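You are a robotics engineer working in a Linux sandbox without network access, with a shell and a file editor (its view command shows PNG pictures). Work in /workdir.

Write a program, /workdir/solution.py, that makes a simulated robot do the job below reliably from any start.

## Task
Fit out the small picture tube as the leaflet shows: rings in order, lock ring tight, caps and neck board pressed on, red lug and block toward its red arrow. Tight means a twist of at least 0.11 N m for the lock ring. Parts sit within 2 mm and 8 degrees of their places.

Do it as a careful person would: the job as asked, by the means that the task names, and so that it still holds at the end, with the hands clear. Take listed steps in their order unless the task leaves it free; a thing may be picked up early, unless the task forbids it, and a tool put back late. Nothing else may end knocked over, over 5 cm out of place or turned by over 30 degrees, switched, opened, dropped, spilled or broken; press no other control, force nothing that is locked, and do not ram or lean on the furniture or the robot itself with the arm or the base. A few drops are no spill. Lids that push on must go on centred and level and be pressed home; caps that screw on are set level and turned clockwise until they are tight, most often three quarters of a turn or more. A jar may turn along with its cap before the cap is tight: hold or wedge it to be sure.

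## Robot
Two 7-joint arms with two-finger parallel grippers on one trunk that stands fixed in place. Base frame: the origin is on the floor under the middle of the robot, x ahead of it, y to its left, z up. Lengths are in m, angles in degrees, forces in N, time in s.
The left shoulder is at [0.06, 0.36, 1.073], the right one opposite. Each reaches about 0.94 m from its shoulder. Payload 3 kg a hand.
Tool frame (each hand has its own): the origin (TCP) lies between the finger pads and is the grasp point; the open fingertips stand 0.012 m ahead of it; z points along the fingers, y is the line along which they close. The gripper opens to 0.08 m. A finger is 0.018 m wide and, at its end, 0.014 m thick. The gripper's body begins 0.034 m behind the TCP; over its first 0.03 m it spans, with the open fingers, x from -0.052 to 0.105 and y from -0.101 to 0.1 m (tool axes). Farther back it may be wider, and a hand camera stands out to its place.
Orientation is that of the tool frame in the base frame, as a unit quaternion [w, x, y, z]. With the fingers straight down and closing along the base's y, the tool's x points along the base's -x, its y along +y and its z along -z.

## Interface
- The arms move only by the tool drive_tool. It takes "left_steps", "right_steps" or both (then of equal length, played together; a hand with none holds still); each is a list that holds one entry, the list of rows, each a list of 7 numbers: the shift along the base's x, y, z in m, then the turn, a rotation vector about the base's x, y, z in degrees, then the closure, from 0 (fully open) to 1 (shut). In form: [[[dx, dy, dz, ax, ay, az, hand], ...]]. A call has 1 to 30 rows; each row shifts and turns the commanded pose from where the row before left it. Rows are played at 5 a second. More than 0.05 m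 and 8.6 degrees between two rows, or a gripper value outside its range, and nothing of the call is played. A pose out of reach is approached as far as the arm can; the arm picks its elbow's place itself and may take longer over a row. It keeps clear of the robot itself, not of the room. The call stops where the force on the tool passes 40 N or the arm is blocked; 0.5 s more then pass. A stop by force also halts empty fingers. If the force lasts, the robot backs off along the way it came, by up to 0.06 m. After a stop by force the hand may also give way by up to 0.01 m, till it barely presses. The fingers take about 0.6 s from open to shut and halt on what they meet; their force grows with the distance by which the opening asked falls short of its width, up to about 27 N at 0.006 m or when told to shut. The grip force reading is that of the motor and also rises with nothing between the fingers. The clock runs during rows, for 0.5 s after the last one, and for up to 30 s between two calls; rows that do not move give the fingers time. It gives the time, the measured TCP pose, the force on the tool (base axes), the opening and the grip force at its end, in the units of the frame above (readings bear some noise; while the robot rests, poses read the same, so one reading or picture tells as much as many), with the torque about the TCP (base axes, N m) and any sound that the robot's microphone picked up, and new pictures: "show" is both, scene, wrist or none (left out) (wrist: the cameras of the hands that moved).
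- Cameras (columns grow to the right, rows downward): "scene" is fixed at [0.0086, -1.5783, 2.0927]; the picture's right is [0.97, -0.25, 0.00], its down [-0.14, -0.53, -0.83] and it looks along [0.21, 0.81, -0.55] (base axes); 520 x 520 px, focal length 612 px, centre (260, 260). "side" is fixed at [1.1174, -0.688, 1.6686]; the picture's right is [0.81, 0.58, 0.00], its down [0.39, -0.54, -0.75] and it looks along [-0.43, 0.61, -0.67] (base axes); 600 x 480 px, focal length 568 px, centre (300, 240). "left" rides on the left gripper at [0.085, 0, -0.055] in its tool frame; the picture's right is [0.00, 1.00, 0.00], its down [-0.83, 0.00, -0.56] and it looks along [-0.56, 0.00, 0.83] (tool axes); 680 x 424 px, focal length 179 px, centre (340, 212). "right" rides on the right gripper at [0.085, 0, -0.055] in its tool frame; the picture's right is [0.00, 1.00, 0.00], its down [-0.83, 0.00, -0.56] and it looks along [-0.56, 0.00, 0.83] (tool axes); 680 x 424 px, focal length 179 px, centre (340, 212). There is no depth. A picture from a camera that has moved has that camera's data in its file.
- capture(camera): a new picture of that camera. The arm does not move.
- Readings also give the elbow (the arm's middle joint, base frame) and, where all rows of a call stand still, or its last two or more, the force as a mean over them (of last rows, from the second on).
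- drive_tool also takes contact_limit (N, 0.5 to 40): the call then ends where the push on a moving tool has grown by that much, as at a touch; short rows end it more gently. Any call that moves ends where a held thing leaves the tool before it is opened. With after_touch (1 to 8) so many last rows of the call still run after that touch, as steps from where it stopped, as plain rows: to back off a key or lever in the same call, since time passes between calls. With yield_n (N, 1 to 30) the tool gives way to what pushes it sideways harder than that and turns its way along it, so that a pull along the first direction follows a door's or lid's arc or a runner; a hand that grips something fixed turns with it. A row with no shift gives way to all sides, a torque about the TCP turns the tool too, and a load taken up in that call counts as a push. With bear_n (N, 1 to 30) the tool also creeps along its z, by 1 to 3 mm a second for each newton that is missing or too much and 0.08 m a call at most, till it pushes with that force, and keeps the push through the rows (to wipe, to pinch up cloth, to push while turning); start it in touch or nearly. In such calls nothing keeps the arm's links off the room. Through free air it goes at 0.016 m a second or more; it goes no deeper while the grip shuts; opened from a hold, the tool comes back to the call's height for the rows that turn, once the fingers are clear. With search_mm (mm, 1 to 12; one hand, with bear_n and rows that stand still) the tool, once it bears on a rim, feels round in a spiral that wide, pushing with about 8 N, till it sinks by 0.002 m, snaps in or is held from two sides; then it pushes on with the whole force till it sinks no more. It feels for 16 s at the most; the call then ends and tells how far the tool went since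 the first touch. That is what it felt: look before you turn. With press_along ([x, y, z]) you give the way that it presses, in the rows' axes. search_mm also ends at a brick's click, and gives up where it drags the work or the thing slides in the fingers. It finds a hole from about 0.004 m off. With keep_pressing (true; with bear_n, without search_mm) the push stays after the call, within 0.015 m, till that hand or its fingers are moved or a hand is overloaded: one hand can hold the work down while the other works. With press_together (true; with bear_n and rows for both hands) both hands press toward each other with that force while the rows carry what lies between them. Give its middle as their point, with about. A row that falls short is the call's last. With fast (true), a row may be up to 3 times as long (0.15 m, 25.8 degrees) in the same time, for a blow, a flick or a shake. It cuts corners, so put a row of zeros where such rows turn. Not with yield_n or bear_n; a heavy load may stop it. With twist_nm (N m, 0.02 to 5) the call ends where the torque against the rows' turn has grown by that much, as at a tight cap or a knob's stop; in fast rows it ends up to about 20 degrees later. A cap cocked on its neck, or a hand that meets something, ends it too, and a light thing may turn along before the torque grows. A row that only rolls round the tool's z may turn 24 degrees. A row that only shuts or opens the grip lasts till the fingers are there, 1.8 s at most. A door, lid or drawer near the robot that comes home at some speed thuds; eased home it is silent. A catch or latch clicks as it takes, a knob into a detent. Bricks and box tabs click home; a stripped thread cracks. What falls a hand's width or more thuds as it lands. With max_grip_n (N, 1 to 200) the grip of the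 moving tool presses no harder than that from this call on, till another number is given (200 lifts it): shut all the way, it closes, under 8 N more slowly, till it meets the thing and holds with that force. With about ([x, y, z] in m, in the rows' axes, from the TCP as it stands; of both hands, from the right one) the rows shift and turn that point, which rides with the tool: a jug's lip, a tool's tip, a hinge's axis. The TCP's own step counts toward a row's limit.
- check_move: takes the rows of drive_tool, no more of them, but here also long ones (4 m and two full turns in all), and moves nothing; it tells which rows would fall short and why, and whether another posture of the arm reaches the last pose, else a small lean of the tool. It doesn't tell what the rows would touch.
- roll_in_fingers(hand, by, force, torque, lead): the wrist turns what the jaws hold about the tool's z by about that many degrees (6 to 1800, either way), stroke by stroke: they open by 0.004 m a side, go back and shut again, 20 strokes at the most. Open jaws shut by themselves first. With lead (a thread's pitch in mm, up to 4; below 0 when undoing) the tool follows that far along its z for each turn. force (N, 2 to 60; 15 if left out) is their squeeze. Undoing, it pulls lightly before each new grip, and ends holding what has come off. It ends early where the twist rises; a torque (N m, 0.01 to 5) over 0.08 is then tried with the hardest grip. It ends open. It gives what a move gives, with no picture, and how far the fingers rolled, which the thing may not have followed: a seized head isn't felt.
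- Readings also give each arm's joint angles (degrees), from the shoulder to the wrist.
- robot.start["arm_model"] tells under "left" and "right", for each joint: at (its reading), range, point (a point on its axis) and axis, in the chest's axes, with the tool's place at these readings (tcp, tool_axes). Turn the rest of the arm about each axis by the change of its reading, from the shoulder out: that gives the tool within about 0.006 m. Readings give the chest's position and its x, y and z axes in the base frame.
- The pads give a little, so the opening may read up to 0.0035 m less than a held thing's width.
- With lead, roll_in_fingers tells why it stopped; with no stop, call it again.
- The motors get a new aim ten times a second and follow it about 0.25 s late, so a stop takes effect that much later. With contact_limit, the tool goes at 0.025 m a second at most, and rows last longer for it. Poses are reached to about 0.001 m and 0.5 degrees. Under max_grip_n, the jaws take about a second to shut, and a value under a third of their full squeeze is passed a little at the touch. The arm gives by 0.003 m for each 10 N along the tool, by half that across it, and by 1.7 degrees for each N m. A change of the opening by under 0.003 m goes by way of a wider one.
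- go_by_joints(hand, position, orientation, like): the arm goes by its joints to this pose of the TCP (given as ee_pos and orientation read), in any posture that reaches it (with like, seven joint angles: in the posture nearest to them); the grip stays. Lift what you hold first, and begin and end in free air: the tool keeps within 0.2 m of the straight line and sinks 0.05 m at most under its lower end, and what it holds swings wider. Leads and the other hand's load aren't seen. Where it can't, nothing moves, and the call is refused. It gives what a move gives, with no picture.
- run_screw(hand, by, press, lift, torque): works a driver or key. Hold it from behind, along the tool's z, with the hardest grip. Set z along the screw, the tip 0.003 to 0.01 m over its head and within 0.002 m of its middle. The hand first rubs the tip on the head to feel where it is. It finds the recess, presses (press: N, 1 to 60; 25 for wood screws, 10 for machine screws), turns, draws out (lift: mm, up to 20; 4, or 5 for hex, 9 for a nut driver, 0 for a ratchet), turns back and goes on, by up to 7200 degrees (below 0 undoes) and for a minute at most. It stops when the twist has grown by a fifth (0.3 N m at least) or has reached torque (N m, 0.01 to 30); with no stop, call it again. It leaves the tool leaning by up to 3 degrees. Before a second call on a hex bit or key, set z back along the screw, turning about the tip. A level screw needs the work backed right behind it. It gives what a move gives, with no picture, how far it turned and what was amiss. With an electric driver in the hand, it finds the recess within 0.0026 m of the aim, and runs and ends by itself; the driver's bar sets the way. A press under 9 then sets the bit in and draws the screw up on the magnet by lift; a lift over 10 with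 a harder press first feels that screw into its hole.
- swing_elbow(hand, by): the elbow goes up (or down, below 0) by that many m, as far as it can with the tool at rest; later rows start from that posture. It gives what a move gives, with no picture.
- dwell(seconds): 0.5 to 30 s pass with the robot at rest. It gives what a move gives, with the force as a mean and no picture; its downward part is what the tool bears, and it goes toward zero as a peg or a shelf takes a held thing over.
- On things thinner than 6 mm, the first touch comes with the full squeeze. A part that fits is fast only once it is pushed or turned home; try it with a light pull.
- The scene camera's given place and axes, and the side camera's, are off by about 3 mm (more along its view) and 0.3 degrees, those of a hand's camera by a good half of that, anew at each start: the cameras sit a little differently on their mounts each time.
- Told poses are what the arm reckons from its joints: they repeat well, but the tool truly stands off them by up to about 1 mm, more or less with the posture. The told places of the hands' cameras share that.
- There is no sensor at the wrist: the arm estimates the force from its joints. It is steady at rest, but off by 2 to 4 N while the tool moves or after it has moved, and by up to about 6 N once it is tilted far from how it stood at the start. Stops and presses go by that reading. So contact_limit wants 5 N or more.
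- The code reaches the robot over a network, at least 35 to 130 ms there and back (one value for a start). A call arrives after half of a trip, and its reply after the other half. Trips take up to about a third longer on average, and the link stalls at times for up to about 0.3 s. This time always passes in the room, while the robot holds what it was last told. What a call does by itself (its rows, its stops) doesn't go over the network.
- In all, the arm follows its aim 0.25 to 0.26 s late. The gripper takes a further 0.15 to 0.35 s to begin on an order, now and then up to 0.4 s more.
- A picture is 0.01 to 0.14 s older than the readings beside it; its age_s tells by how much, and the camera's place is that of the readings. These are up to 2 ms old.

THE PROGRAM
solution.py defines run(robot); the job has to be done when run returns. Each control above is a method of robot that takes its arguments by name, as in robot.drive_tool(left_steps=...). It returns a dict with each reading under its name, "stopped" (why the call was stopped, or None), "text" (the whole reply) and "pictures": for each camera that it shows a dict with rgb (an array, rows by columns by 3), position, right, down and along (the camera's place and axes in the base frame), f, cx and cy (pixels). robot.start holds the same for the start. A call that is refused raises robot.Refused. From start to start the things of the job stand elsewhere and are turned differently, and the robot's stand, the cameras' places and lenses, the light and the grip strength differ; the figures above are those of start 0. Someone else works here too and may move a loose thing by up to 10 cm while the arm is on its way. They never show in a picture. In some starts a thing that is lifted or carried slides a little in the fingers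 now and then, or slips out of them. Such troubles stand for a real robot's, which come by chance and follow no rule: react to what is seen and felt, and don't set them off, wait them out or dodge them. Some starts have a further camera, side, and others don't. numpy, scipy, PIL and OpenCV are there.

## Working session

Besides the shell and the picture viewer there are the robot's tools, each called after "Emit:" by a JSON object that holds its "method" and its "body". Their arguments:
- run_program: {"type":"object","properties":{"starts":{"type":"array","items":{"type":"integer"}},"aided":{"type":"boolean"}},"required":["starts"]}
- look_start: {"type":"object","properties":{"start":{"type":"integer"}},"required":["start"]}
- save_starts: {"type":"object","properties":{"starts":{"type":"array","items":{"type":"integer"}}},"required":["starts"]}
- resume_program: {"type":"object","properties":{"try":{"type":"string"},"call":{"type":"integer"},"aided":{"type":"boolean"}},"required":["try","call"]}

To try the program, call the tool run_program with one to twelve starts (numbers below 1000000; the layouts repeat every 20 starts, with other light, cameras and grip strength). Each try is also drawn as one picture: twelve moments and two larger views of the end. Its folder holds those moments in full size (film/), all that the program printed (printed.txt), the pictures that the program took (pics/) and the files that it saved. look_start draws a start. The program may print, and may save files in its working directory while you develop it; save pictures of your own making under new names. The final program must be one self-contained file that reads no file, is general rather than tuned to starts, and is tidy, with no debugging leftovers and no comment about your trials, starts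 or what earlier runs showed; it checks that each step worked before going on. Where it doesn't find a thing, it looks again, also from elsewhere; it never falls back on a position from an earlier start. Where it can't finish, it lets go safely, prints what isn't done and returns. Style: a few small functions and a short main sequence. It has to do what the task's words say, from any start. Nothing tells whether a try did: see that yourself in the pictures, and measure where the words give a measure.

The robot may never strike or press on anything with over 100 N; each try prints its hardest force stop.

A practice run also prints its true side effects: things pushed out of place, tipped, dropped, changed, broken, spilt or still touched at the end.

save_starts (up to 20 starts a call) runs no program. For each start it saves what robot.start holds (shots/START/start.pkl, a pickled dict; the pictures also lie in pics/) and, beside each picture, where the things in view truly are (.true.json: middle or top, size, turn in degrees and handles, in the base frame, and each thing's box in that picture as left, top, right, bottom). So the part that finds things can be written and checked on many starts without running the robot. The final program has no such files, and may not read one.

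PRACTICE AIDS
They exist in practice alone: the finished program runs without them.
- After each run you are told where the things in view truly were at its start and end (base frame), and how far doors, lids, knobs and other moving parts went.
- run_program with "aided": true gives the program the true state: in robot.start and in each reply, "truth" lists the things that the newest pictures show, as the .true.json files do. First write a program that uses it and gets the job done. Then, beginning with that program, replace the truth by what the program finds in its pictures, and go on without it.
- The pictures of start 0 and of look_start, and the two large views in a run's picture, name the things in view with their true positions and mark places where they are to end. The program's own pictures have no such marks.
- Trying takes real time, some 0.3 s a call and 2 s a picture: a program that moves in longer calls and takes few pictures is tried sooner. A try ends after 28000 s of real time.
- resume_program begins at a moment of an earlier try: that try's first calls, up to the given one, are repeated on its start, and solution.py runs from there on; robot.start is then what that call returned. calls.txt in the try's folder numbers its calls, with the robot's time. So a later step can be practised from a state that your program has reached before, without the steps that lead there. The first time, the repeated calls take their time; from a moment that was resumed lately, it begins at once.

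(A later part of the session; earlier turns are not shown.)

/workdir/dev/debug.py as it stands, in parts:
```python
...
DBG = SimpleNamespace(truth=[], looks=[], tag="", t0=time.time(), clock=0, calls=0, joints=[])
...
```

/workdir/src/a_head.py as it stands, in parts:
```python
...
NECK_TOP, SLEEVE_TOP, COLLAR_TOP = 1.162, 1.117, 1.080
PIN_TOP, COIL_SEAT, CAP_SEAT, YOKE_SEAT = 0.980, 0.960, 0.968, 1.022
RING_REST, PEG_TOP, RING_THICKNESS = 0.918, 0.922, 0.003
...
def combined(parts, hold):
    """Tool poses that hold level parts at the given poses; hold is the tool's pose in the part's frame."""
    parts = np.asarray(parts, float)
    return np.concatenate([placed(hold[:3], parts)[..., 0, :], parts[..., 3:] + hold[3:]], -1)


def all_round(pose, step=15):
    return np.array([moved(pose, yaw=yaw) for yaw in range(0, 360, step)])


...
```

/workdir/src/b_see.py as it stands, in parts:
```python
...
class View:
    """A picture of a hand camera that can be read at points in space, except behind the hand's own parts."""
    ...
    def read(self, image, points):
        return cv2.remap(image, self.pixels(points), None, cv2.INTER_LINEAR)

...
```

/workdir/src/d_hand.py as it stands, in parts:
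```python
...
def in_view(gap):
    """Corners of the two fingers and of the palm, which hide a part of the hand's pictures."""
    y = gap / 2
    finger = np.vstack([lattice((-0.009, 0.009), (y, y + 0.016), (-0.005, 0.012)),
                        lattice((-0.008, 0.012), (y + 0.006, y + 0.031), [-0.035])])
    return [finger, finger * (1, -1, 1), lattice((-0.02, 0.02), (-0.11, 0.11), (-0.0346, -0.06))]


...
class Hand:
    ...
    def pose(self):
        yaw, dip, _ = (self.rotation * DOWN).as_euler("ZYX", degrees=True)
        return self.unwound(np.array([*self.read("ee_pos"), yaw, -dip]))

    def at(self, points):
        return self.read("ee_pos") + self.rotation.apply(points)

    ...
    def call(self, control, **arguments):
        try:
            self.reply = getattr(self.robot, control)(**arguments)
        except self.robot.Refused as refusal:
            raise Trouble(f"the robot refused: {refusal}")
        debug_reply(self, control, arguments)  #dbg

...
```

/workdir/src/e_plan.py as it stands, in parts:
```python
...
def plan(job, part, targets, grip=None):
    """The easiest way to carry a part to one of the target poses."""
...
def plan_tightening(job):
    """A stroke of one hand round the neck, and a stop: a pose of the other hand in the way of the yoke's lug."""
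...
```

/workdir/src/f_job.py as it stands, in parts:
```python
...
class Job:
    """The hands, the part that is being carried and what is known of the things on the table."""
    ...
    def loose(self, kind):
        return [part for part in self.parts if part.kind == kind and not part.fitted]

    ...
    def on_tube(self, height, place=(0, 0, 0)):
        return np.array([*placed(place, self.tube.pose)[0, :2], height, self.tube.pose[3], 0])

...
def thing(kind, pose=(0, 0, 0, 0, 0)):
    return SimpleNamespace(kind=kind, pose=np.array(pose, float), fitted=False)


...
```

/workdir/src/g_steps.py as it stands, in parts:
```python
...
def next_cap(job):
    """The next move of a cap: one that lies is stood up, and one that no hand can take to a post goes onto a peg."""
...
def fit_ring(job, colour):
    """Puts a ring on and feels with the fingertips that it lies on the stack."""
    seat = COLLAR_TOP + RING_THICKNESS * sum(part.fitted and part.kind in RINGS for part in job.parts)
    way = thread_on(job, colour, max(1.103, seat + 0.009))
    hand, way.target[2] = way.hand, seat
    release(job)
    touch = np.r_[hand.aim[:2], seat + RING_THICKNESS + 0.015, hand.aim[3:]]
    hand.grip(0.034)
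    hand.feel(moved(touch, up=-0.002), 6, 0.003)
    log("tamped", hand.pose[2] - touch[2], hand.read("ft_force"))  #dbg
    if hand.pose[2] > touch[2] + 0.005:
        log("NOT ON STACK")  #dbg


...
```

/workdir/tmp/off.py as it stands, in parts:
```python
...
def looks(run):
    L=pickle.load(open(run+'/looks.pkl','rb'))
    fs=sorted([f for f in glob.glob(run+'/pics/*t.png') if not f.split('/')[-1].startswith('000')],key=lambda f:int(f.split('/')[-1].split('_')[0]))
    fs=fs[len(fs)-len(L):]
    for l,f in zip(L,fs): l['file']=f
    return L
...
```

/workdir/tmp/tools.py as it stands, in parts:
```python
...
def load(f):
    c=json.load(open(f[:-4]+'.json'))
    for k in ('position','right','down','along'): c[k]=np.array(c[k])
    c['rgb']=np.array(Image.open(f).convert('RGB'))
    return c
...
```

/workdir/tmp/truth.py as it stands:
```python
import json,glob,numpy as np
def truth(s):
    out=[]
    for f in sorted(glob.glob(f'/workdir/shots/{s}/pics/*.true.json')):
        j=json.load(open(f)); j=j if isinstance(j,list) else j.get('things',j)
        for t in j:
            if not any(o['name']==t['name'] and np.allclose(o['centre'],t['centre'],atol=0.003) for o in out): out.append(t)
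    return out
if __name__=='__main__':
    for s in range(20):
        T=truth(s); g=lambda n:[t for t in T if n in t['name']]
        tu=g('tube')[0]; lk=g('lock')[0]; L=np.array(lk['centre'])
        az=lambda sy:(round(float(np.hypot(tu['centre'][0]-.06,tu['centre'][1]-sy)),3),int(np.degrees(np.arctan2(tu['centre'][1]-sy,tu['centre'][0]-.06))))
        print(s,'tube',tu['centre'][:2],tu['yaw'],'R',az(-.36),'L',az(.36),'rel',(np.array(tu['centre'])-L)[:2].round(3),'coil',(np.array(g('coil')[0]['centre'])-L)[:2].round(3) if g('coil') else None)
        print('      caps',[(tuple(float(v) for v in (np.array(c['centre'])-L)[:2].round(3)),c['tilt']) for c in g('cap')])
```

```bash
    start, way.target = way.target, moved(way.target, yaw=turn)
    if way.hand.drive(combined(between(start, way.target), way.hold)):
        raise Trouble("the hand met something")


def tighten(job):
    """One hand turns the lock ring, which slips in its light grip once tight; the other stops the lug and feels the twist."""
    measure_tube(job)
    sight_lug(job)
    sight_neck(job, overlook(job, job.tube.pose, plan_tightening(job).hand))
    way = plan_tightening(job)
    hand, helper = way.hand, job.other(way.hand)
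    log("tightening", hand.name, "%.1f" % way.cost, combined(way.target, way.hold), way.sweep, way.stop, way.swing)  #dbg
    hand.park()
    helper.closure = 1
    clear = moved(way.stop, -0.025 * turned(level(way.stop))[:, 0], 0.01)
    helper.travel(clear)
    helper.settle(clear)
    helper.feel(way.stop)
    log("stop", helper.pose - helper.unwound(way.stop), helper.read("ft_force"))  #dbg
    reach_lock_ring(job, way)
    for _ in range(2000 // way.sweep):
        idle = helper.force()
        hand.grip(0, force=14)
        orbit(way, -way.sweep)
        twist = (helper.force() - idle) @ turned(way.stop)[:, 1] * LUG_RADIUS
        log("stroke", "%.2f" % twist, hand.read("ft_force"), hand.read("finger_gap"), debug_truth(hand, "lock", "yoke", "tube"))  #dbg
        hand.grip(0.055)
        if twist > 0.2:
            break
        orbit(way, way.sweep)
    hand.park()
    helper.go(clear)
    job.lug -= way.swing
    if twist <= 0.2:
        raise Trouble("the lock ring doesn't get tight")


def align_lug(job):
    """Turns the yoke, by its tight lock ring, till the lug points to the arrow."""
    for _ in range(5):
        measure_tube(job)
        sight_lug(job)
        if abs(job.lug) < 3:
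            return
        way, turn = plan_tightening(job), -job.lug
        strokes = int(abs(turn) // way.sweep) + 1
        way.target = moved(way.target, yaw=-way.sweep / 2 - turn / strokes / 2)
        sight_neck(job, overlook(job, job.tube.pose, way.hand))
        reach_lock_ring(job, way)
        for stroke in range(strokes):
            if stroke:
                orbit(way, -turn / strokes)
            way.hand.grip(0)
            orbit(way, turn / strokes)
            way.hand.grip(0.055)
            job.lug += turn / strokes
    raise Trouble("the lug doesn't stay toward the arrow")


def fit_board(job):
    way = take(job, lambda: plan(job, job.loose("board")[0], job.on_tube(NECK_TOP)[None]))
    camera = way.hand.camera[0] * np.cos(np.radians(way.hold[4])) + 0.055 * np.sin(np.radians(way.hold[4]))
    for _ in range(3):
        sight_neck(job, look_past(way, job.on_tube(NECK_TOP + 0.03), camera))
        way.target = job.on_tube(NECK_TOP - 0.014)
        if snap_on(way, 0.022, 25):
            return release(job)
    raise Trouble("the neck board didn't snap on")
E
cat > src/h_main.py <<'E'


# ---------------------------------------------------------------- the job

STEPS = [("finding the parts", survey), ("the coil", fit_coil), *[("a cap", fit_cap)] * 4, ("the yoke", fit_yoke),
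         *[(f"a {colour} ring", partial(fit_ring, colour=colour)) for colour in RING_ORDER],
         ("the lock ring", fit_lock_ring), ("tightening the lock ring", tighten),
         ("turning the lug to the arrow", align_lug), ("the neck board", fit_board)]


def attempt(job, name, step):
    """Does a step, starting afresh after trouble, and tells whether it got done."""
    for job.troubles in range(5):
        log("=====", name); DBG.tag = name  #dbg
        try:
            if job.troubles:
                let_go(job)
                if step is not survey:
                    measure_tube(job)
            step(job)
            return True
        except Trouble as trouble:
            print(f"Trouble with {name}: {trouble}.")
            log("TROUBLE", name, trouble)  #dbg
    return False


def run(robot):
    job = Job(robot)
    to_do = list(itertools.dropwhile(lambda step: attempt(job, *step), STEPS))
    try:
        let_go(job)
    except Trouble as trouble:
        print(f"The hands may not be clear: {trouble}.")
    print("Not done: " + ", ".join(name for name, _ in to_do) + "." if to_do else "All done.")
E
cat > dev/debug.py <<'E'


import pickle, time, os
np.set_printoptions(precision=4, suppress=True, linewidth=200)
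DBG = SimpleNamespace(truth=[], looks=[], tag="", t0=time.time(), clock=0, calls=0, joints=[])
SKIP = ('clock', 'left_', 'right_', 'chest', 'left joints', 'right joints', 'stops so far')
LOG = open("log.txt", "w")
def log(*a):
    print("[%d %.0f]" % (DBG.calls, DBG.clock), *a, file=LOG, flush=True)
def debug_reply(hand, control, arguments):
    r = hand.reply
    DBG.clock = r["clock"]; DBG.calls += 1
    if control == "capture":
        DBG.truth = r.get("truth") or []
        DBG.looks.append(dict(call=DBG.calls, hand=hand.name, tag=DBG.tag, pose=hand.pose, gap=hand.read("finger_gap"), place=hand.at(hand.camera),
                              own=[hand.at(c) for c in in_view(hand.read("finger_gap"))], truth=DBG.truth))
        pickle.dump(DBG.looks, open("looks.pkl", "wb")); pickle.dump(DBG.joints, open("joints.pkl", "wb"))
        return
    DBG.joints.append((DBG.calls, hand.name, hand.pose, hand.read("joint angles"), hand.read("elbow")))
    ex = [x.replace("the force on the tool changed by as much as was asked", "touch").split("; the commanded")[0][:200] for x in r["text"].split("\n") if not x.startswith(SKIP)]
    if control == "go_by_joints": ex.append("BY JOINTS %s -> %s" % (DBG.joints[-2][3], DBG.joints[-1][3]))
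    if ex and control != "dwell": log("  >>", hand.name[0], "|".join(ex), hand.pose, hand.read("ft_force"))
NAMES = {"tube": "tube", "coil": "coil", "yoke": "yoke", "board": "neck", "cap": "cap", "grey": "spacer", "black": "lock", "purple": "magnet", "green": "magnet", "blue": "magnet"}
def debug_fit(how, kind, pose, score):
    ts = [t for t in DBG.truth if NAMES[kind] in t["name"]]
    e = ""
    if ts:
        t = min(ts, key=lambda t: np.linalg.norm(pose[:2] - t["centre"][:2]))
        e = "err %s yaw %.1f | true z %.3f tilt %s" % (((pose[:2] - t["centre"][:2]) * 1000).round(1), wrap(pose[3] - t["yaw"], 180), t["centre"][2], t["tilt"])
    log(how, kind, pose, "%.2f" % score, e)
def debug_fits(fits):
    log("   fits", ["%.3f/%d:%.2f" % (p[2], p[4], s) for p, s in fits])
def debug_truth(hand, *names):
    if "truth" not in hand.robot.start: return ""
    hand.look()
    return [(t["centre"], t["yaw"]) for n in names for t in DBG.truth if n in t["name"]]
E
cat > mk.sh <<'E'
#!/bin/bash
# mk.sh dev [extra.py] : development build;  mk.sh : final build
cd /workdir
if [ -z "$1" ]; then cat src/*.py | grep -v '#dbg' > solution.py
else shift; cat src/*.py dev/debug.py "$@" > solution.py; fi
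python3 -m py_compile solution.py && wc -l solution.py
E
python3 - <<'E'
s=open('/workdir/tmp/off.py').read()
s=s.replace("View(load(l['file']),l['shift'],[on_tool(c,l['pose']) for c in in_view(l['gap'])])","View(load(l['file']),l['place'],l['own'])").replace("c['position']=c['position']+l['shift']","c['position']=l['place']")
open('/workdir/tmp/off.py','w').write(s)
E
./mk.sh dev; python3 -m pyflakes solution.py 2>/dev/null | head; cat tmp/p1.py | head -30
```

```text
1173 solution.py
import sys,pickle,glob,time; sys.path.insert(0,'tmp')
exec(''.join(open(f'src/{f}.py').read() for f in 'a_head b_see c_models d_hand e_plan'.split()))
from truth import truth
np.set_printoptions(precision=3,suppress=True,linewidth=200)
N=SimpleNamespace
def P(k,x,y,z,yaw=0): return N(kind=k,pose=np.array([x,y,z,yaw,0.]))
for s in eval(sys.argv[1]):
    st=pickle.load(open(f'shots/{s}/start.pkl','rb')); T=truth(s); g=lambda n:[t for t in T if n in t['name']]
    H=[Hand(N(start=st),h) for h in ('left','right')]
    tu=g('tube')[0]; tube=P('tube',*tu['centre'][:2],0.9,tu['yaw'])
    co=g('coil')[0]; a=np.radians(co['yaw']); u=np.array([np.cos(a),np.sin(a)]); c=np.array(co['centre'][:2])
    coil=P('coil',*c,0.908,co['yaw']); yk=g('yoke'); yoke=P('yoke',*(c-0.042*u),0.908,yk[0]['yaw'] if yk else co['yaw']); bd=g('neck'); board=P('board',*(c+0.06*u),0.908,co['yaw'])
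    rings=[P('ring',*t['centre'][:2],0.918) for t in g('magnet')+g('spacer')+g('lock')]; L=rings[-1].pose
    caps=[P('cap',*t['centre'][:2],t['centre'][2]-0.008) for t in g('cap')]
    room=[P('table',0,0,0.895),P('leaflet',L[0]+0.1,0,0.9),P('clutter',0,min(L[1]-0.19,min(c.pose[1] for c in caps)-0.04),0.9)]
    al=[tube,coil,yoke,board]+rings+caps+room
    def wo(p): return [t for t in al if t is not p]
    def sh(w): return '%s%.1f p%d y%d>%d'%(w.hand.name[0].upper(),w.cost,w.hold[4],wrap(w.source[3]+w.hold[3]),wrap(w.target[3]+w.hold[3]))
    t0=time.time()
    seat=lambda z:np.array([*tube.pose[:2],z,tube.pose[3],0])
    two=lambda p:all_round(p,180)
    w=plan(H,[(abs(p-10)/50,hold_at(0.022,p,0,x=-0.119)) for p in (10,0)],two(coil.pose),two(seat(COIL_SEAT)),wo(coil),0.04); out=['coil '+sh(w)]
    coil.pose=seat(COIL_SEAT)
    posts=placed(POSTS,seat(CAP_SEAT))
    holds=[(abs(p+30)/200,hold_at(0.018,p)) for p in (-42,-30,-15,0,15)]
    W=[[plan(H,holds,all_round(c.pose,15),all_round(np.r_[p,0,0],15),wo(c),0.03) for p in posts] for c in caps]
    best=min(itertools.permutations(range(4)),key=lambda q:sum(W[i][j].cost for i,j in enumerate(q)))
    out.append('caps '+' | '.join(sh(W[i][j]) for i,j in enumerate(best)))
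    for c,p in zip(caps,posts): c.pose=np.r_[p,0,0]
    w=plan(H,[(0,hold_at(0.08,-45,y)) for y in range(0,360,10)],yoke.pose[None],seat(YOKE_SEAT)[None],wo(yoke),0.05); out.append('yoke '+sh(w))
```

```bash
cd /workdir; cat > tmp/p2.py <<'E'
exec(open('/workdir/tmp/off.py').read())
from truth import truth
N=SimpleNamespace
def P(k,x,y,z,yaw=0): return thing(k,(x,y,z,yaw,0))
def fake(s):
    st=pickle.load(open(f'shots/{s}/start.pkl','rb')); T=truth(s); g=lambda n:[t for t in T if n in t['name']]
    job=Job(N(start=st))
    tu=g('tube')[0]; job.tube=P('tube',*tu['centre'][:2],0.9,tu['yaw'])
    co=g('coil')[0]; a=np.radians(co['yaw']); u=np.array([np.cos(a),np.sin(a)]); c=np.array(co['centre'][:2])
    coil=P('coil',*c,0.908,co['yaw']); yk=g('yoke'); yoke=P('yoke',*(c-0.042*u),0.908,yk[0]['yaw'] if yk else co['yaw']); board=P('board',*(c+0.06*u),0.908,co['yaw'])
    rings=[P('grey',*t['centre'][:2],0.918) for t in g('magnet')+g('spacer')+g('lock')]; L=rings[-1].pose
    caps=[P('cap',*t['centre'][:2],t['centre'][2]-0.008) for t in g('cap')]
    job.parts=[job.tube,coil,yoke,board]+rings+caps
    job.surroundings=[P('table',0,0,0.895),P('leaflet',L[0]+0.1,0,0.9),P('clutter',0,min(L[1]-0.19,min(c.pose[1] for c in caps)-0.035),0.9)]+[thing('peg',r.pose) for r in rings]
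    return job
def sh(w): return '%s%.1f p%d'%(w.hand.name[0].upper(),w.cost,w.hold[4])
def done(w,f=True): w.part.pose=w.target; w.part.fitted=f
if __name__=='__main__':
  for s in eval(sys.argv[1]):
    job=fake(s); t0=time.time()
    w=plan(job,job.loose('coil')[0],all_round(job.on_tube(COIL_SEAT),180)); out=['coil '+sh(w)]; done(w)
    while job.loose('cap'):
        w=next_cap(job); out.append(sh(w)+('peg' if w.target[2]==PEG_TOP else '')); done(w,w.target[2]!=PEG_TOP)
    w=plan(job,job.loose('yoke')[0],job.on_tube(YOKE_SEAT)[None]); out.append('yoke '+sh(w)); done(w)
    ws=[plan(job,r,all_round(job.on_tube(1.103))) for r in job.loose('grey')]
    out.append('rings '+''.join(w.hand.name[0] for w in ws)+' %.1f'%max(w.cost for w in ws))
    t1=time.time(); w=plan_tightening(job); t1=time.time()-t1
    p=combined(w.target,w.hold)
    out.append('tight %s body %d sweep %d stop %d p%d swing %d'%(sh(w),(p[3]+180*(p[4]>0))%360,w.sweep,(w.stop[3]+180)%360,w.stop[4],w.swing))
    w=plan(job,job.loose('board')[0],job.on_tube(NECK_TOP)[None]); out.append('board '+sh(w))
    print(s,job.tube.pose[[0,1,3]].round(2),' | '.join(out),'%.0fs %.1f'%(time.time()-t0,t1),flush=True)
E
(python3 tmp/p2.py "range(0,10)" > tmp/o1 2>&1 & python3 tmp/p2.py "range(10,20)" > tmp/o2 2>&1; wait); cat tmp/o1 tmp/o2 | sed -E 's/ +/ /g'
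```

```text
Traceback (most recent call last):
 File "/workdir/tmp/p2.py", line 1, in <module>
 exec(open('/workdir/tmp/off.py').read())
 ~~~~^^^^^^^^^^^^^^^^^^^^^^^^^^^^^^^^^^^^
 File "<string>", line 3, in <module>
 File "<string>", line 983
 def fit_lock_ring(job):
IndentationError: expected an indented block after 'if' statement on line 980
Traceback (most recent call last):
 File "/workdir/tmp/p2.py", line 1, in <module>
 exec(open('/workdir/tmp/off.py').read())
 ~~~~^^^^^^^^^^^^^^^^^^^^^^^^^^^^^^^^^^^^
 File "<string>", line 3, in <module>
 File "<string>", line 983
 def fit_lock_ring(job):
IndentationError: expected an indented block after 'if' statement on line 980
```

```bash
cd /workdir; sed -i 's/^        log("NOT ON STACK")  #dbg/        raise Trouble("the ring is stuck on the sleeve")/' src/g_steps.py
(python3 tmp/p2.py "range(0,10)" > tmp/o1 2>&1 & python3 tmp/p2.py "range(10,20)" > tmp/o2 2>&1; wait); cat tmp/o1 tmp/o2 | sed -E 's/ +/ /g'
```

```text
0 [0.77 0.1 9. ] coil L1.3 p10 | R0.3 p-30 | L0.3 p-42 | L0.6 p-30 | R2.1 p-42peg | R9.0 p-42 | yoke L0.8 p-45 | rings rrrrlrrrr 1.0 | tight L8.4 p45 body 149 sweep 70 stop 251 p60 swing 0 | board L1.8 p20 14s 3.3
1 [0.78 0.22 3. ] coil L1.3 p10 | R1.3 p-42 | R1.3 p-42 | L4.0 p-42 | L1.1 p0peg | L9.1 p-30 | yoke L0.8 p-45 | rings lllllllll 1.4 | tight L8.6 p45 body 143 sweep 60 stop 245 p60 swing 0 | board L2.9 p20 13s 3.1
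2 [ 0.54 0.13 -85. ] coil L1.3 p10 | L0.2 p-30 | R0.2 p-30 | L0.3 p-42 | R0.8 p-42 | yoke L0.7 p-45 | rings rllllllrr 0.8 | tight R7.6 p45 body 315 sweep 80 stop 97 p50 swing 60 | board L0.1 p0 13s 3.1
3 [ 0.67 0.28 -92. ] coil L1.3 p10 | R0.4 p-42 | L0.5 p0 | L0.5 p15 | L0.9 p15 | yoke L0.7 p-45 | rings lllllllll 0.9 | tight L8.2 p45 body 128 sweep 70 stop 270 p50 swing 240 | board L0.1 p0 13s 3.2
4 [ 0.74 0.23 -96. ] coil L1.3 p10 | R0.4 p-30 | L0.9 p-42 | L1.1 p-30 | R2.3 p-42 | yoke L0.8 p-45 | rings lllllllll 0.9 | tight L8.6 p45 body 154 sweep 80 stop 266 p60 swing 240 | board L0.3 p20 13s 3.5
5 [ 0.73 0.23 -93. ] coil L1.3 p10 | R0.3 p-30 | L0.4 p-15 | L0.6 p-30 | L1.2 p-42 | yoke L0.8 p-45 | rings lllllllll 1.1 | tight L8.5 p45 body 167 sweep 100 stop 269 p60 swing 240 | board L0.2 p0 14s 3.4
6 [ 0.68 0.23 -95. ] coil L1.3 p10 | R0.3 p-30 | L0.5 p-15 | L0.6 p-30 | L1.1 p15 | yoke L0.7 p-45 | rings lllllllll 0.8 | tight L8.1 p45 body 135 sweep 80 stop 277 p50 swing 230 | board L0.1 p0 14s 3.4
7 [ 0.69 0.25 174. ] coil L1.3 p10 | R0.3 p-42 | L0.3 p-15 | L0.6 p-42 | L3.3 p15 | yoke L0.8 p-45 | rings lllllllll 0.8 | tight L7.9 p45 body 124 sweep 70 stop 266 p50 swing 150 | board L0.1 p0 14s 3.5
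8 [ 0.6 0.19 -92. ] coil L1.3 p10 | L0.3 p-30 | L0.3 p-42 | L0.3 p-15 | L0.3 p-15 | yoke L0.7 p-45 | rings llllllrrr 0.8 | tight R7.7 p45 body 298 sweep 80 stop 80 p50 swing 70 | board L0.1 p0 14s 3.4
9 [ 0.77 0.22 -89. ] coil L1.3 p10 | L0.6 p-30 | L0.8 p-30 | R0.8 p-42 | L2.2 p-42 | yoke L0.8 p-45 | rings lllllllll 1.0 | tight L9.0 p45 body 151 sweep 70 stop 253 p60 swing 260 | board L0.3 p20 13s 3.3
10 [ 0.55 0.22 -93. ] coil L1.3 p10 | L0.3 p-30 | L0.3 p-15 | L0.6 p15 | R1.1 p-42 | yoke L0.7 p-45 | rings lllllllll 0.8 | tight R7.7 p45 body 307 sweep 80 stop 89 p50 swing 60 | board L0.1 p0 13s 3.3
11 [ 0.69 0.19 87. ] coil L1.3 p10 | L0.5 p-15 | L0.8 p-42 | R0.9 p-42 | R1.2 p-42 | yoke L0.8 p-45 | rings lllrllrrr 1.6 | tight L7.7 p45 body 137 sweep 80 stop 279 p50 swing 50 | board L0.1 p0 13s 3.3
12 [ 0.68 0.23 -8. ] coil L1.3 p10 | L0.3 p-15 | L0.6 p-42 | R0.7 p-42 | L1.7 p15 | yoke L0.8 p-45 | rings lllllllll 0.8 | tight L8.1 p45 body 132 sweep 80 stop 234 p60 swing 0 | board L0.5 p0 13s 3.1
13 [ 0.57 0.16 -87. ] coil L1.3 p10 | L0.2 p-30 | L0.3 p-30 | L0.3 p-15 | R0.5 p-42 | yoke L0.7 p-45 | rings llllllrlr 0.8 | tight R7.7 p45 body 303 sweep 80 stop 85 p50 swing 70 | board L0.1 p0 13s 3.2
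14 [ 0.55 0.23 -95. ] coil L1.3 p10 | R0.2 p-30 | L0.2 p-30 | L0.3 p-30 | L0.3 p-15 | yoke L0.7 p-45 | rings lllllllll 0.8 | tight R7.6 p45 body 305 sweep 80 stop 87 p50 swing 60 | board L0.1 p0 13s 3.4
15 [ 0.71 0.13 -90. ] coil L1.3 p10 | R0.7 p-42 | R0.6 p-42 | R0.7 p-30 | L2.4 p-30 | yoke L0.8 p-45 | rings rllrlrrrr 1.0 | tight R8.1 p45 body 270 sweep 90 stop 72 p60 swing 80 | board L0.3 p0 13s 3.4
16 [ 0.77 0.13 -83. ] coil L1.3 p10 | R0.7 p-42 | R1.5 p-42 | R1.7 p-42peg | L1.6 p-15 | R1.4 p-42peg | R8.2 p-30 | yoke L0.8 p-45 | rings lrlrlrrrr 1.7 | tight L8.7 p45 body 167 sweep 90 stop 269 p60 swing 250 | board L0.3 p20 15s 3.3
17 [ 0.68 0.24 -180. ] coil L1.3 p10 | R0.3 p-30 | L0.5 p15 | L0.6 p-42 | L1.1 p-15 | yoke L0.8 p-45 | rings lllllllll 0.8 | tight L7.9 p45 body 130 sweep 80 stop 272 p50 swing 150 | board L0.1 p0 13s 3.3
18 [ 0.62 0.23 -86. ] coil L1.3 p10 | L0.3 p-30 | R0.4 p-30 | L0.4 p-15 | L0.5 p15 | yoke L0.7 p-45 | rings lllllllll 0.8 | tight R7.9 p45 body 284 sweep 70 stop 76 p50 swing 80 | board L0.1 p0 14s 3.4
19 [ 0.75 0.12 -96. ] coil L1.3 p10 | R0.3 p-30 | L0.6 p-30 | R1.4 p-42 | R1.5 p-30 | yoke L0.8 p-45 | rings rllrlrrrr 1.0 | tight R8.4 p45 body 254 sweep 70 stop 76 p60 swing 70 | board L0.3 p20 13s 3.3
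```

```bash
cd /workdir; ./mk.sh dev; grep -c "def run" solution.py; ls runs | tail -2
```

```text
1173 solution.py
1
017_start3
017_start9
```

Emit:
{"method": "run_program", "body": {"starts": [1,2,9,11], "aided": true}}

```text
start 1: the program crashed; ended at 12 s after 7 calls; force stops 0; side effects: none; picture: runs/018_start1/film.png
truly, at the start (base frame, m): small picture tube middle [0.778, 0.219, 1.031], turned 3.0 degrees; degaussing coil middle [0.729, 0.566, 0.92], turned -92.0 degrees; small yoke middle [0.729, 0.608, 0.955], turned -92.0 degrees; magnet ring middle [0.751, -0.041, 0.919], turned -11.0 degrees; magnet ring middle [0.822, 0.025, 0.919], turned -2.0 degrees; spacer ring middle [0.681, -0.106, 0.919], turned -92.0 degrees; magnet ring middle [0.686, 0.029, 0.919], turned -11.0 degrees; magnet ring middle [0.749, -0.109, 0.919], turned -2.0 degrees; spacer ring middle [0.819, -0.043, 0.919], turned -92.0 degrees; magnet ring middle [0.754, 0.027, 0.919], turned -11.0 degrees; magnet ring middle [0.683, -0.038, 0.919], turned -2.0 degrees; push-on cap middle [0.598, -0.021, 0.908], turned -30.0 degrees; push-on cap middle [0.748, -0.284, 0.908], turned 98.0 degrees; push-on cap middle [0.625, -0.159, 0.908], turned 99.0 degrees; push-on cap middle [0.83, -0.271, 0.908], turned 120.0 degrees; lock ring middle [0.817, -0.111, 0.923], turned -92.0 degrees
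truly, at the end (base frame, m): small picture tube middle [0.778, 0.219, 1.031], turned 3.0 degrees; degaussing coil middle [0.729, 0.566, 0.92], turned -92.0 degrees; small yoke middle [0.729, 0.608, 0.955], turned -92.0 degrees; magnet ring middle [0.751, -0.041, 0.919], turned -11.0 degrees; magnet ring middle [0.822, 0.025, 0.919], turned -2.0 degrees; spacer ring middle [0.681, -0.106, 0.919], turned -92.0 degrees; magnet ring middle [0.686, 0.029, 0.919], turned -11.0 degrees; magnet ring middle [0.749, -0.109, 0.919], turned -2.0 degrees; spacer ring middle [0.819, -0.043, 0.919], turned -92.0 degrees; magnet ring middle [0.754, 0.027, 0.919], turned -11.0 degrees; magnet ring middle [0.683, -0.038, 0.919], turned -2.0 degrees; push-on cap middle [0.598, -0.021, 0.908], turned -30.0 degrees; push-on cap middle [0.748, -0.284, 0.908], turned 98.0 degrees; push-on cap middle [0.625, -0.159, 0.908], turned 99.0 degrees; push-on cap middle [0.83, -0.271, 0.908], turned 120.0 degrees; lock ring middle [0.817, -0.111, 0.923], turned -92.0 degrees
Traceback (most recent call last):
  File "solution.py", line 1132, in run
    to_do = list(itertools.dropwhile(lambda step: attempt(job, *step), STEPS))
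  File "solution.py", line 1132, in <lambda>
    to_do = list(itertools.dropwhile(lambda step: attempt(job, *step), STEPS))
                                                  ~~~~~~~^^^^^^^^^^^^
  File "solution.py", line 1122, in attempt
    step(job)
    ~~~~^^^^^
  File "solution.py", line 711, in survey
    find_tube(job)
    ~~~~~~~~~^^^^^
  File "solution.py", line 700, in find_tube
    find(job, [job.tube], np.array([0.68, 0.15]), 0.3)
    ~~~~^^^^^^^^^^^^^^^^^^^^^^^^^^^^^^^^^^^^^^^^^^^^^^
  File "solution.py", line 666, in find
    view = overlook(job, place)
  File "solution.py", line 657, in overlook
    return hand.look()
           ~~~~~~~~~^^
  File "solution.py", line 381, in look
    self.call("capture", camera=self.name)
    ~~~~~~~~~^^^^^^^^^^^^^^^^^^^^^^^^^^^^^
  File "solution.py", line 378, in call
    debug_reply(self, control, arguments)  #dbg
    ~~~~~~~~~~~^^^^^^^^^^^^^^^^^^^^^^^^^^
  File "solution.py", line 1149, in debug_reply
    DBG.clock = r["clock"]; DBG.calls += 1
                ~^^^^^^^^^
KeyError: 'clock'

start 2: the program crashed; ended at 11 s after 7 calls; force stops 0; side effects: none; picture: runs/018_start2/film.png
truly, at the start (base frame, m): small picture tube middle [0.538, 0.134, 1.031], turned -85.0 degrees; degaussing coil middle [0.512, 0.463, 0.92], turned -88.0 degrees; small yoke middle [0.509, 0.505, 0.955], turned -88.0 degrees; magnet ring middle [0.53, -0.153, 0.919], turned -9.0 degrees; magnet ring middle [0.598, -0.085, 0.919], turned 0.0 degrees; spacer ring middle [0.462, -0.221, 0.919], turned -90.0 degrees; magnet ring middle [0.462, -0.085, 0.919], turned -9.0 degrees; magnet ring middle [0.53, -0.221, 0.919], turned 0.0 degrees; spacer ring middle [0.598, -0.153, 0.919], turned -90.0 degrees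; magnet ring middle [0.53, -0.085, 0.919], turned -9.0 degrees; magnet ring middle [0.462, -0.153, 0.919], turned 0.0 degrees; push-on cap middle [0.403, -0.245, 0.908], turned -169.0 degrees; push-on cap middle [0.549, -0.372, 0.908], turned 142.0 degrees; push-on cap middle [0.415, -0.349, 0.908], turned -163.0 degrees; push-on cap middle [0.385, -0.113, 0.908], turned 41.0 degrees; lock ring middle [0.598, -0.221, 0.923], turned -90.0 degrees
truly, at the end (base frame, m): small picture tube middle [0.538, 0.134, 1.031], turned -85.0 degrees; degaussing coil middle [0.512, 0.463, 0.92], turned -88.0 degrees; small yoke middle [0.509, 0.505, 0.955], turned -88.0 degrees; magnet ring middle [0.53, -0.153, 0.919], turned -9.0 degrees; magnet ring middle [0.598, -0.085, 0.919], turned 0.0 degrees; spacer ring middle [0.462, -0.221, 0.919], turned -90.0 degrees; magnet ring middle [0.462, -0.085, 0.919], turned -9.0 degrees; magnet ring middle [0.53, -0.221, 0.919], turned 0.0 degrees; spacer ring middle [0.598, -0.153, 0.919], turned -90.0 degrees; magnet ring middle [0.53, -0.085, 0.919], turned -9.0 degrees; magnet ring middle [0.462, -0.153, 0.919], turned 0.0 degrees; push-on cap middle [0.403, -0.245, 0.908], turned -169.0 degrees; push-on cap middle [0.549, -0.372, 0.908], turned 142.0 degrees; push-on cap middle [0.415, -0.349, 0.908], turned -163.0 degrees; push-on cap middle [0.385, -0.113, 0.908], turned 41.0 degrees; lock ring middle [0.598, -0.221, 0.923], turned -90.0 degrees
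Traceback (most recent call last):
  File "solution.py", line 1132, in run
    to_do = list(itertools.dropwhile(lambda step: attempt(job, *step), STEPS))
  File "solution.py", line 1132, in <lambda>
    to_do = list(itertools.dropwhile(lambda step: attempt(job, *step), STEPS))
                                                  ~~~~~~~^^^^^^^^^^^^
  File "solution.py", line 1122, in attempt
    step(job)
    ~~~~^^^^^
  File "solution.py", line 711, in survey
    find_tube(job)
    ~~~~~~~~~^^^^^
  File "solution.py", line 700, in find_tube
    find(job, [job.tube], np.array([0.68, 0.15]), 0.3)
    ~~~~^^^^^^^^^^^^^^^^^^^^^^^^^^^^^^^^^^^^^^^^^^^^^^
  File "solution.py", line 666, in find
    view = overlook(job, place)
  File "solution.py", line 657, in overlook
    return hand.look()
           ~~~~~~~~~^^
  File "solution.py", line 381, in look
    self.call("capture", camera=self.name)
    ~~~~~~~~~^^^^^^^^^^^^^^^^^^^^^^^^^^^^^
  File "solution.py", line 378, in call
    debug_reply(self, control, arguments)  #dbg
    ~~~~~~~~~~~^^^^^^^^^^^^^^^^^^^^^^^^^^
  File "solution.py", line 1149, in debug_reply
    DBG.clock = r["clock"]; DBG.calls += 1
                ~^^^^^^^^^
KeyError: 'clock'

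start 9: the program crashed; ended at 12 s after 7 calls; force stops 0; side effects: none; picture: runs/018_start9/film.png
truly, at the start (base frame, m): small picture tube middle [0.773, 0.219, 1.031], turned -89.0 degrees; degaussing coil middle [0.668, 0.539, 0.92], turned -97.0 degrees; small yoke middle [0.672, 0.581, 0.955], turned -97.0 degrees; magnet ring middle [0.695, -0.051, 0.919], turned -11.0 degrees; magnet ring middle [0.765, 0.015, 0.919], turned -2.0 degrees; spacer ring middle [0.625, -0.116, 0.919], turned -92.0 degrees; magnet ring middle [0.629, 0.02, 0.919], turned -11.0 degrees; magnet ring middle [0.693, -0.119, 0.919], turned -2.0 degrees; spacer ring middle [0.763, -0.053, 0.919], turned -92.0 degrees; magnet ring middle [0.697, 0.017, 0.919], turned -11.0 degrees; magnet ring middle [0.627, -0.048, 0.919], turned -2.0 degrees; push-on cap middle [0.65, -0.283, 0.908], turned -151.0 degrees; push-on cap middle [0.559, -0.11, 0.908], turned 154.0 degrees; push-on cap middle [0.706, -0.276, 0.908], turned -72.0 degrees; push-on cap middle [0.551, -0.25, 0.908], turned -152.0 degrees; lock ring middle [0.761, -0.121, 0.923], turned -92.0 degrees
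truly, at the end (base frame, m): small picture tube middle [0.773, 0.219, 1.031], turned -89.0 degrees; degaussing coil middle [0.668, 0.539, 0.92], turned -97.0 degrees; small yoke middle [0.672, 0.581, 0.955], turned -97.0 degrees; magnet ring middle [0.695, -0.051, 0.919], turned -11.0 degrees; magnet ring middle [0.765, 0.015, 0.919], turned -2.0 degrees; spacer ring middle [0.625, -0.116, 0.919], turned -92.0 degrees; magnet ring middle [0.629, 0.02, 0.919], turned -11.0 degrees; magnet ring middle [0.693, -0.119, 0.919], turned -2.0 degrees; spacer ring middle [0.763, -0.053, 0.919], turned -92.0 degrees; magnet ring middle [0.697, 0.017, 0.919], turned -11.0 degrees; magnet ring middle [0.627, -0.048, 0.919], turned -2.0 degrees; push-on cap middle [0.65, -0.283, 0.908], turned -151.0 degrees; push-on cap middle [0.559, -0.11, 0.908], turned 154.0 degrees; push-on cap middle [0.706, -0.276, 0.908], turned -72.0 degrees; push-on cap middle [0.551, -0.25, 0.908], turned -152.0 degrees; lock ring middle [0.761, -0.121, 0.923], turned -92.0 degrees
Traceback (most recent call last):
  File "solution.py", line 1132, in run
    to_do = list(itertools.dropwhile(lambda step: attempt(job, *step), STEPS))
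  File "solution.py", line 1132, in <lambda>
    to_do = list(itertools.dropwhile(lambda step: attempt(job, *step), STEPS))
                                                  ~~~~~~~^^^^^^^^^^^^
  File "solution.py", line 1122, in attempt
    step(job)
    ~~~~^^^^^
  File "solution.py", line 711, in survey
    find_tube(job)
    ~~~~~~~~~^^^^^
  File "solution.py", line 700, in find_tube
    find(job, [job.tube], np.array([0.68, 0.15]), 0.3)
    ~~~~^^^^^^^^^^^^^^^^^^^^^^^^^^^^^^^^^^^^^^^^^^^^^^
  File "solution.py", line 666, in find
    view = overlook(job, place)
  File "solution.py", line 657, in overlook
    return hand.look()
           ~~~~~~~~~^^
  File "solution.py", line 381, in look
    self.call("capture", camera=self.name)
    ~~~~~~~~~^^^^^^^^^^^^^^^^^^^^^^^^^^^^^
  File "solution.py", line 378, in call
    debug_reply(self, control, arguments)  #dbg
    ~~~~~~~~~~~^^^^^^^^^^^^^^^^^^^^^^^^^^
  File "solution.py", line 1149, in debug_reply
    DBG.clock = r["clock"]; DBG.calls += 1
                ~^^^^^^^^^
KeyError: 'clock'

start 11: the program crashed; ended at 12 s after 7 calls; force stops 0; side effects: none; picture: runs/018_start11/film.png
truly, at the start (base frame, m): small picture tube middle [0.693, 0.187, 1.031], turned 87.0 degrees; degaussing coil middle [0.676, 0.489, 0.92], turned -92.0 degrees; small yoke middle [0.676, 0.531, 0.955], turned -92.0 degrees; magnet ring middle [0.717, -0.083, 0.919], turned -9.0 degrees; magnet ring middle [0.786, -0.015, 0.919], turned 0.0 degrees; spacer ring middle [0.649, -0.151, 0.919], turned -90.0 degrees; magnet ring middle [0.65, -0.015, 0.919], turned -9.0 degrees; magnet ring middle [0.717, -0.151, 0.919], turned 0.0 degrees; spacer ring middle [0.785, -0.083, 0.919], turned -90.0 degrees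; magnet ring middle [0.718, -0.015, 0.919], turned -9.0 degrees; magnet ring middle [0.649, -0.083, 0.919], turned 0.0 degrees; push-on cap middle [0.718, -0.335, 0.908], turned -168.0 degrees; push-on cap middle [0.649, -0.296, 0.908], turned -89.0 degrees; push-on cap middle [0.529, -0.152, 0.908], turned -166.0 degrees; push-on cap middle [0.785, -0.325, 0.908], turned -22.0 degrees; lock ring middle [0.785, -0.151, 0.923], turned -90.0 degrees
truly, at the end (base frame, m): small picture tube middle [0.693, 0.187, 1.031], turned 87.0 degrees; degaussing coil middle [0.676, 0.489, 0.92], turned -92.0 degrees; small yoke middle [0.676, 0.531, 0.955], turned -92.0 degrees; magnet ring middle [0.717, -0.083, 0.919], turned -9.0 degrees; magnet ring middle [0.786, -0.015, 0.919], turned 0.0 degrees; spacer ring middle [0.649, -0.151, 0.919], turned -90.0 degrees; magnet ring middle [0.65, -0.015, 0.919], turned -9.0 degrees; magnet ring middle [0.717, -0.151, 0.919], turned 0.0 degrees; spacer ring middle [0.785, -0.083, 0.919], turned -90.0 degrees; magnet ring middle [0.718, -0.015, 0.919], turned -9.0 degrees; magnet ring middle [0.649, -0.083, 0.919], turned 0.0 degrees; push-on cap middle [0.718, -0.335, 0.908], turned -168.0 degrees; push-on cap middle [0.649, -0.296, 0.908], turned -89.0 degrees; push-on cap middle [0.529, -0.152, 0.908], turned -166.0 degrees; push-on cap middle [0.785, -0.325, 0.908], turned -22.0 degrees; lock ring middle [0.785, -0.151, 0.923], turned -90.0 degrees
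Traceback (most recent call last):
  File "solution.py", line 1132, in run
    to_do = list(itertools.dropwhile(lambda step: attempt(job, *step), STEPS))
  File "solution.py", line 1132, in <lambda>
    to_do = list(itertools.dropwhile(lambda step: attempt(job, *step), STEPS))
                                                  ~~~~~~~^^^^^^^^^^^^
  File "solution.py", line 1122, in attempt
    step(job)
    ~~~~^^^^^
  File "solution.py", line 711, in survey
    find_tube(job)
    ~~~~~~~~~^^^^^
  File "solution.py", line 700, in find_tube
    find(job, [job.tube], np.array([0.68, 0.15]), 0.3)
    ~~~~^^^^^^^^^^^^^^^^^^^^^^^^^^^^^^^^^^^^^^^^^^^^^^
  File "solution.py", line 666, in find
    view = overlook(job, place)
  File "solution.py", line 657, in overlook
    return hand.look()
           ~~~~~~~~~^^
  File "solution.py", line 381, in look
    self.call("capture", camera=self.name)
    ~~~~~~~~~^^^^^^^^^^^^^^^^^^^^^^^^^^^^^
  File "solution.py", line 378, in call
    debug_reply(self, control, arguments)  #dbg
    ~~~~~~~~~~~^^^^^^^^^^^^^^^^^^^^^^^^^^
  File "solution.py", line 1149, in debug_reply
    DBG.clock = r["clock"]; DBG.calls += 1
                ~^^^^^^^^^
KeyError: 'clock'
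```

```bash
cd /workdir; python3 - <<'E'
def sub(path, old, new, n=1):
    s=open(path).read()
    assert s.count(old)>=1, (path, old)
    open(path,'w').write(s.replace(old,new,n))
sub('src/d_hand.py','''        self.call("capture", camera=self.name)
        return View(self.reply["pictures"][self.name], self.at(self.camera), map(self.at, in_view(self.read("finger_gap"))))
''','''        self.call("dwell", seconds=0.5)
        reply = self.robot.capture(camera=self.name)
        debug_look(self, reply)  #dbg
        return View(reply["pictures"][self.name], self.at(self.camera), map(self.at, in_view(self.read("finger_gap"))))
''')
s=open('dev/debug.py').read()
a=s.index('def debug_reply'); b=s.index('    DBG.joints.append')
s=s[:a]+'''def debug_look(hand, r):
    DBG.calls += 1
    DBG.truth = r.get("truth") or []
    DBG.looks.append(dict(call=DBG.calls, hand=hand.name, tag=DBG.tag, pose=hand.pose, gap=hand.read("finger_gap"), place=hand.at(hand.camera),
                          own=[hand.at(c) for c in in_view(hand.read("finger_gap"))], truth=DBG.truth))
    pickle.dump(DBG.looks, open("looks.pkl", "wb")); pickle.dump(DBG.joints, open("joints.pkl", "wb"))
def debug_reply(hand, control, arguments):
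    r = hand.reply
    DBG.clock = r["clock"]; DBG.calls += 1
'''+s[b:]
open('dev/debug.py','w').write(s)
E
./mk.sh dev
```

```text
1175 solution.py
```

Emit:
{"method": "run_program", "body": {"starts": [1,2], "aided": true}}

```text
start 1: the program ran to its end; ended at 1139 s after 814 calls; force stops 5, the hardest at 40 N; side effects: none; picture: runs/019_start1/film.png
truly, at the start (base frame, m): small picture tube middle [0.778, 0.219, 1.031], turned 3.0 degrees; degaussing coil middle [0.729, 0.566, 0.92], turned -92.0 degrees; small yoke middle [0.729, 0.608, 0.955], turned -92.0 degrees; magnet ring middle [0.751, -0.041, 0.919], turned -11.0 degrees; magnet ring middle [0.822, 0.025, 0.919], turned -2.0 degrees; spacer ring middle [0.681, -0.106, 0.919], turned -92.0 degrees; magnet ring middle [0.686, 0.029, 0.919], turned -11.0 degrees; magnet ring middle [0.749, -0.109, 0.919], turned -2.0 degrees; spacer ring middle [0.819, -0.043, 0.919], turned -92.0 degrees; magnet ring middle [0.754, 0.027, 0.919], turned -11.0 degrees; magnet ring middle [0.683, -0.038, 0.919], turned -2.0 degrees; push-on cap middle [0.598, -0.021, 0.908], turned -30.0 degrees; push-on cap middle [0.748, -0.284, 0.908], turned 98.0 degrees; push-on cap middle [0.625, -0.159, 0.908], turned 99.0 degrees; push-on cap middle [0.83, -0.271, 0.908], turned 120.0 degrees; lock ring middle [0.817, -0.111, 0.923], turned -92.0 degrees
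truly, at the end (base frame, m): small picture tube middle [0.775, 0.216, 1.031], turned 3.0 degrees; degaussing coil middle [0.776, 0.216, 0.972], turned -177.0 degrees; small yoke middle [0.729, 0.608, 0.955], turned -92.0 degrees; magnet ring middle [0.751, -0.041, 0.919], turned -11.0 degrees; magnet ring middle [0.822, 0.025, 0.919], turned -2.0 degrees; spacer ring middle [0.681, -0.106, 0.919], turned -92.0 degrees; magnet ring middle [0.686, 0.029, 0.919], turned -11.0 degrees; magnet ring middle [0.749, -0.109, 0.919], turned -2.0 degrees; spacer ring middle [0.819, -0.043, 0.919], turned -92.0 degrees; magnet ring middle [0.754, 0.027, 0.919], turned -11.0 degrees; magnet ring middle [0.683, -0.038, 0.919], turned -2.0 degrees; push-on cap middle [0.686, 0.028, 0.932], turned -166.0 degrees; push-on cap middle [0.652, 0.306, 0.977], turned -154.0 degrees; push-on cap middle [0.89, 0.317, 0.977], turned -150.0 degrees; push-on cap middle [0.66, 0.116, 0.977], turned -147.0 degrees; lock ring middle [0.817, -0.111, 0.923], turned -92.0 degrees
Trouble with a cap: the hand met something.
Trouble with a cap: the hand met something.
Trouble with a cap: the hand met something.
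Trouble with a cap: the hand met something.
Trouble with a cap: the hand met something.
Trouble with a cap: the part doesn't stay where it was seen.
Not done: a cap, the yoke, a purple ring, a purple ring, a grey ring, a green ring, a green ring, a grey ring, a blue ring, a blue ring, the lock ring, tightening the lock ring, turning the lug to the arrow, the neck board.

start 2: the program ran to its end; ended at 1008 s after 728 calls; force stops 0; side effects: none; picture: runs/019_start2/film.png
truly, at the start (base frame, m): small picture tube middle [0.538, 0.134, 1.031], turned -85.0 degrees; degaussing coil middle [0.512, 0.463, 0.92], turned -88.0 degrees; small yoke middle [0.509, 0.505, 0.955], turned -88.0 degrees; magnet ring middle [0.53, -0.153, 0.919], turned -9.0 degrees; magnet ring middle [0.598, -0.085, 0.919], turned 0.0 degrees; spacer ring middle [0.462, -0.221, 0.919], turned -90.0 degrees; magnet ring middle [0.462, -0.085, 0.919], turned -9.0 degrees; magnet ring middle [0.53, -0.221, 0.919], turned 0.0 degrees; spacer ring middle [0.598, -0.153, 0.919], turned -90.0 degrees; magnet ring middle [0.53, -0.085, 0.919], turned -9.0 degrees; magnet ring middle [0.462, -0.153, 0.919], turned 0.0 degrees; push-on cap middle [0.403, -0.245, 0.908], turned -169.0 degrees; push-on cap middle [0.549, -0.372, 0.908], turned 142.0 degrees; push-on cap middle [0.415, -0.349, 0.908], turned -163.0 degrees; push-on cap middle [0.385, -0.113, 0.908], turned 41.0 degrees; lock ring middle [0.598, -0.221, 0.923], turned -90.0 degrees
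truly, at the end (base frame, m): small picture tube middle [0.539, 0.132, 1.031], turned -84.0 degrees; degaussing coil middle [0.539, 0.133, 0.972], turned -84.0 degrees; small yoke middle [0.534, 0.132, 1.069], turned -90.0 degrees; magnet ring middle [0.539, 0.132, 1.081], turned -117.0 degrees; magnet ring middle [0.539, 0.132, 1.084], turned -39.0 degrees; spacer ring middle [0.403, -0.438, 0.901], turned 25.0 degrees; magnet ring middle [0.539, 0.132, 1.09], turned -37.0 degrees; magnet ring middle [0.539, 0.132, 1.093], turned 28.0 degrees; spacer ring middle [0.539, 0.132, 1.087], turned -68.0 degrees; magnet ring middle [0.54, -0.08, 0.919], turned -9.0 degrees; magnet ring middle [0.472, -0.147, 0.919], turned 2.0 degrees; push-on cap middle [0.646, 0.023, 0.977], turned 91.0 degrees; push-on cap middle [0.433, 0.241, 0.977], turned -139.0 degrees; push-on cap middle [0.622, 0.26, 0.977], turned 114.0 degrees; push-on cap middle [0.456, 0.005, 0.977], turned 121.0 degrees; lock ring middle [0.605, -0.218, 0.923], turned -91.0 degrees
Trouble with a grey ring: it slipped out of the fingers.
Trouble with a grey ring: the part isn't in the fingers as it should be.
Trouble with a grey ring: not found: grey.
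Trouble with a grey ring: not found: grey.
Trouble with a grey ring: not found: grey.
Trouble with a grey ring: not found: grey.
Not done: a grey ring, a blue ring, a blue ring, the lock ring, tightening the lock ring, turning the lug to the arrow, the neck board.
```

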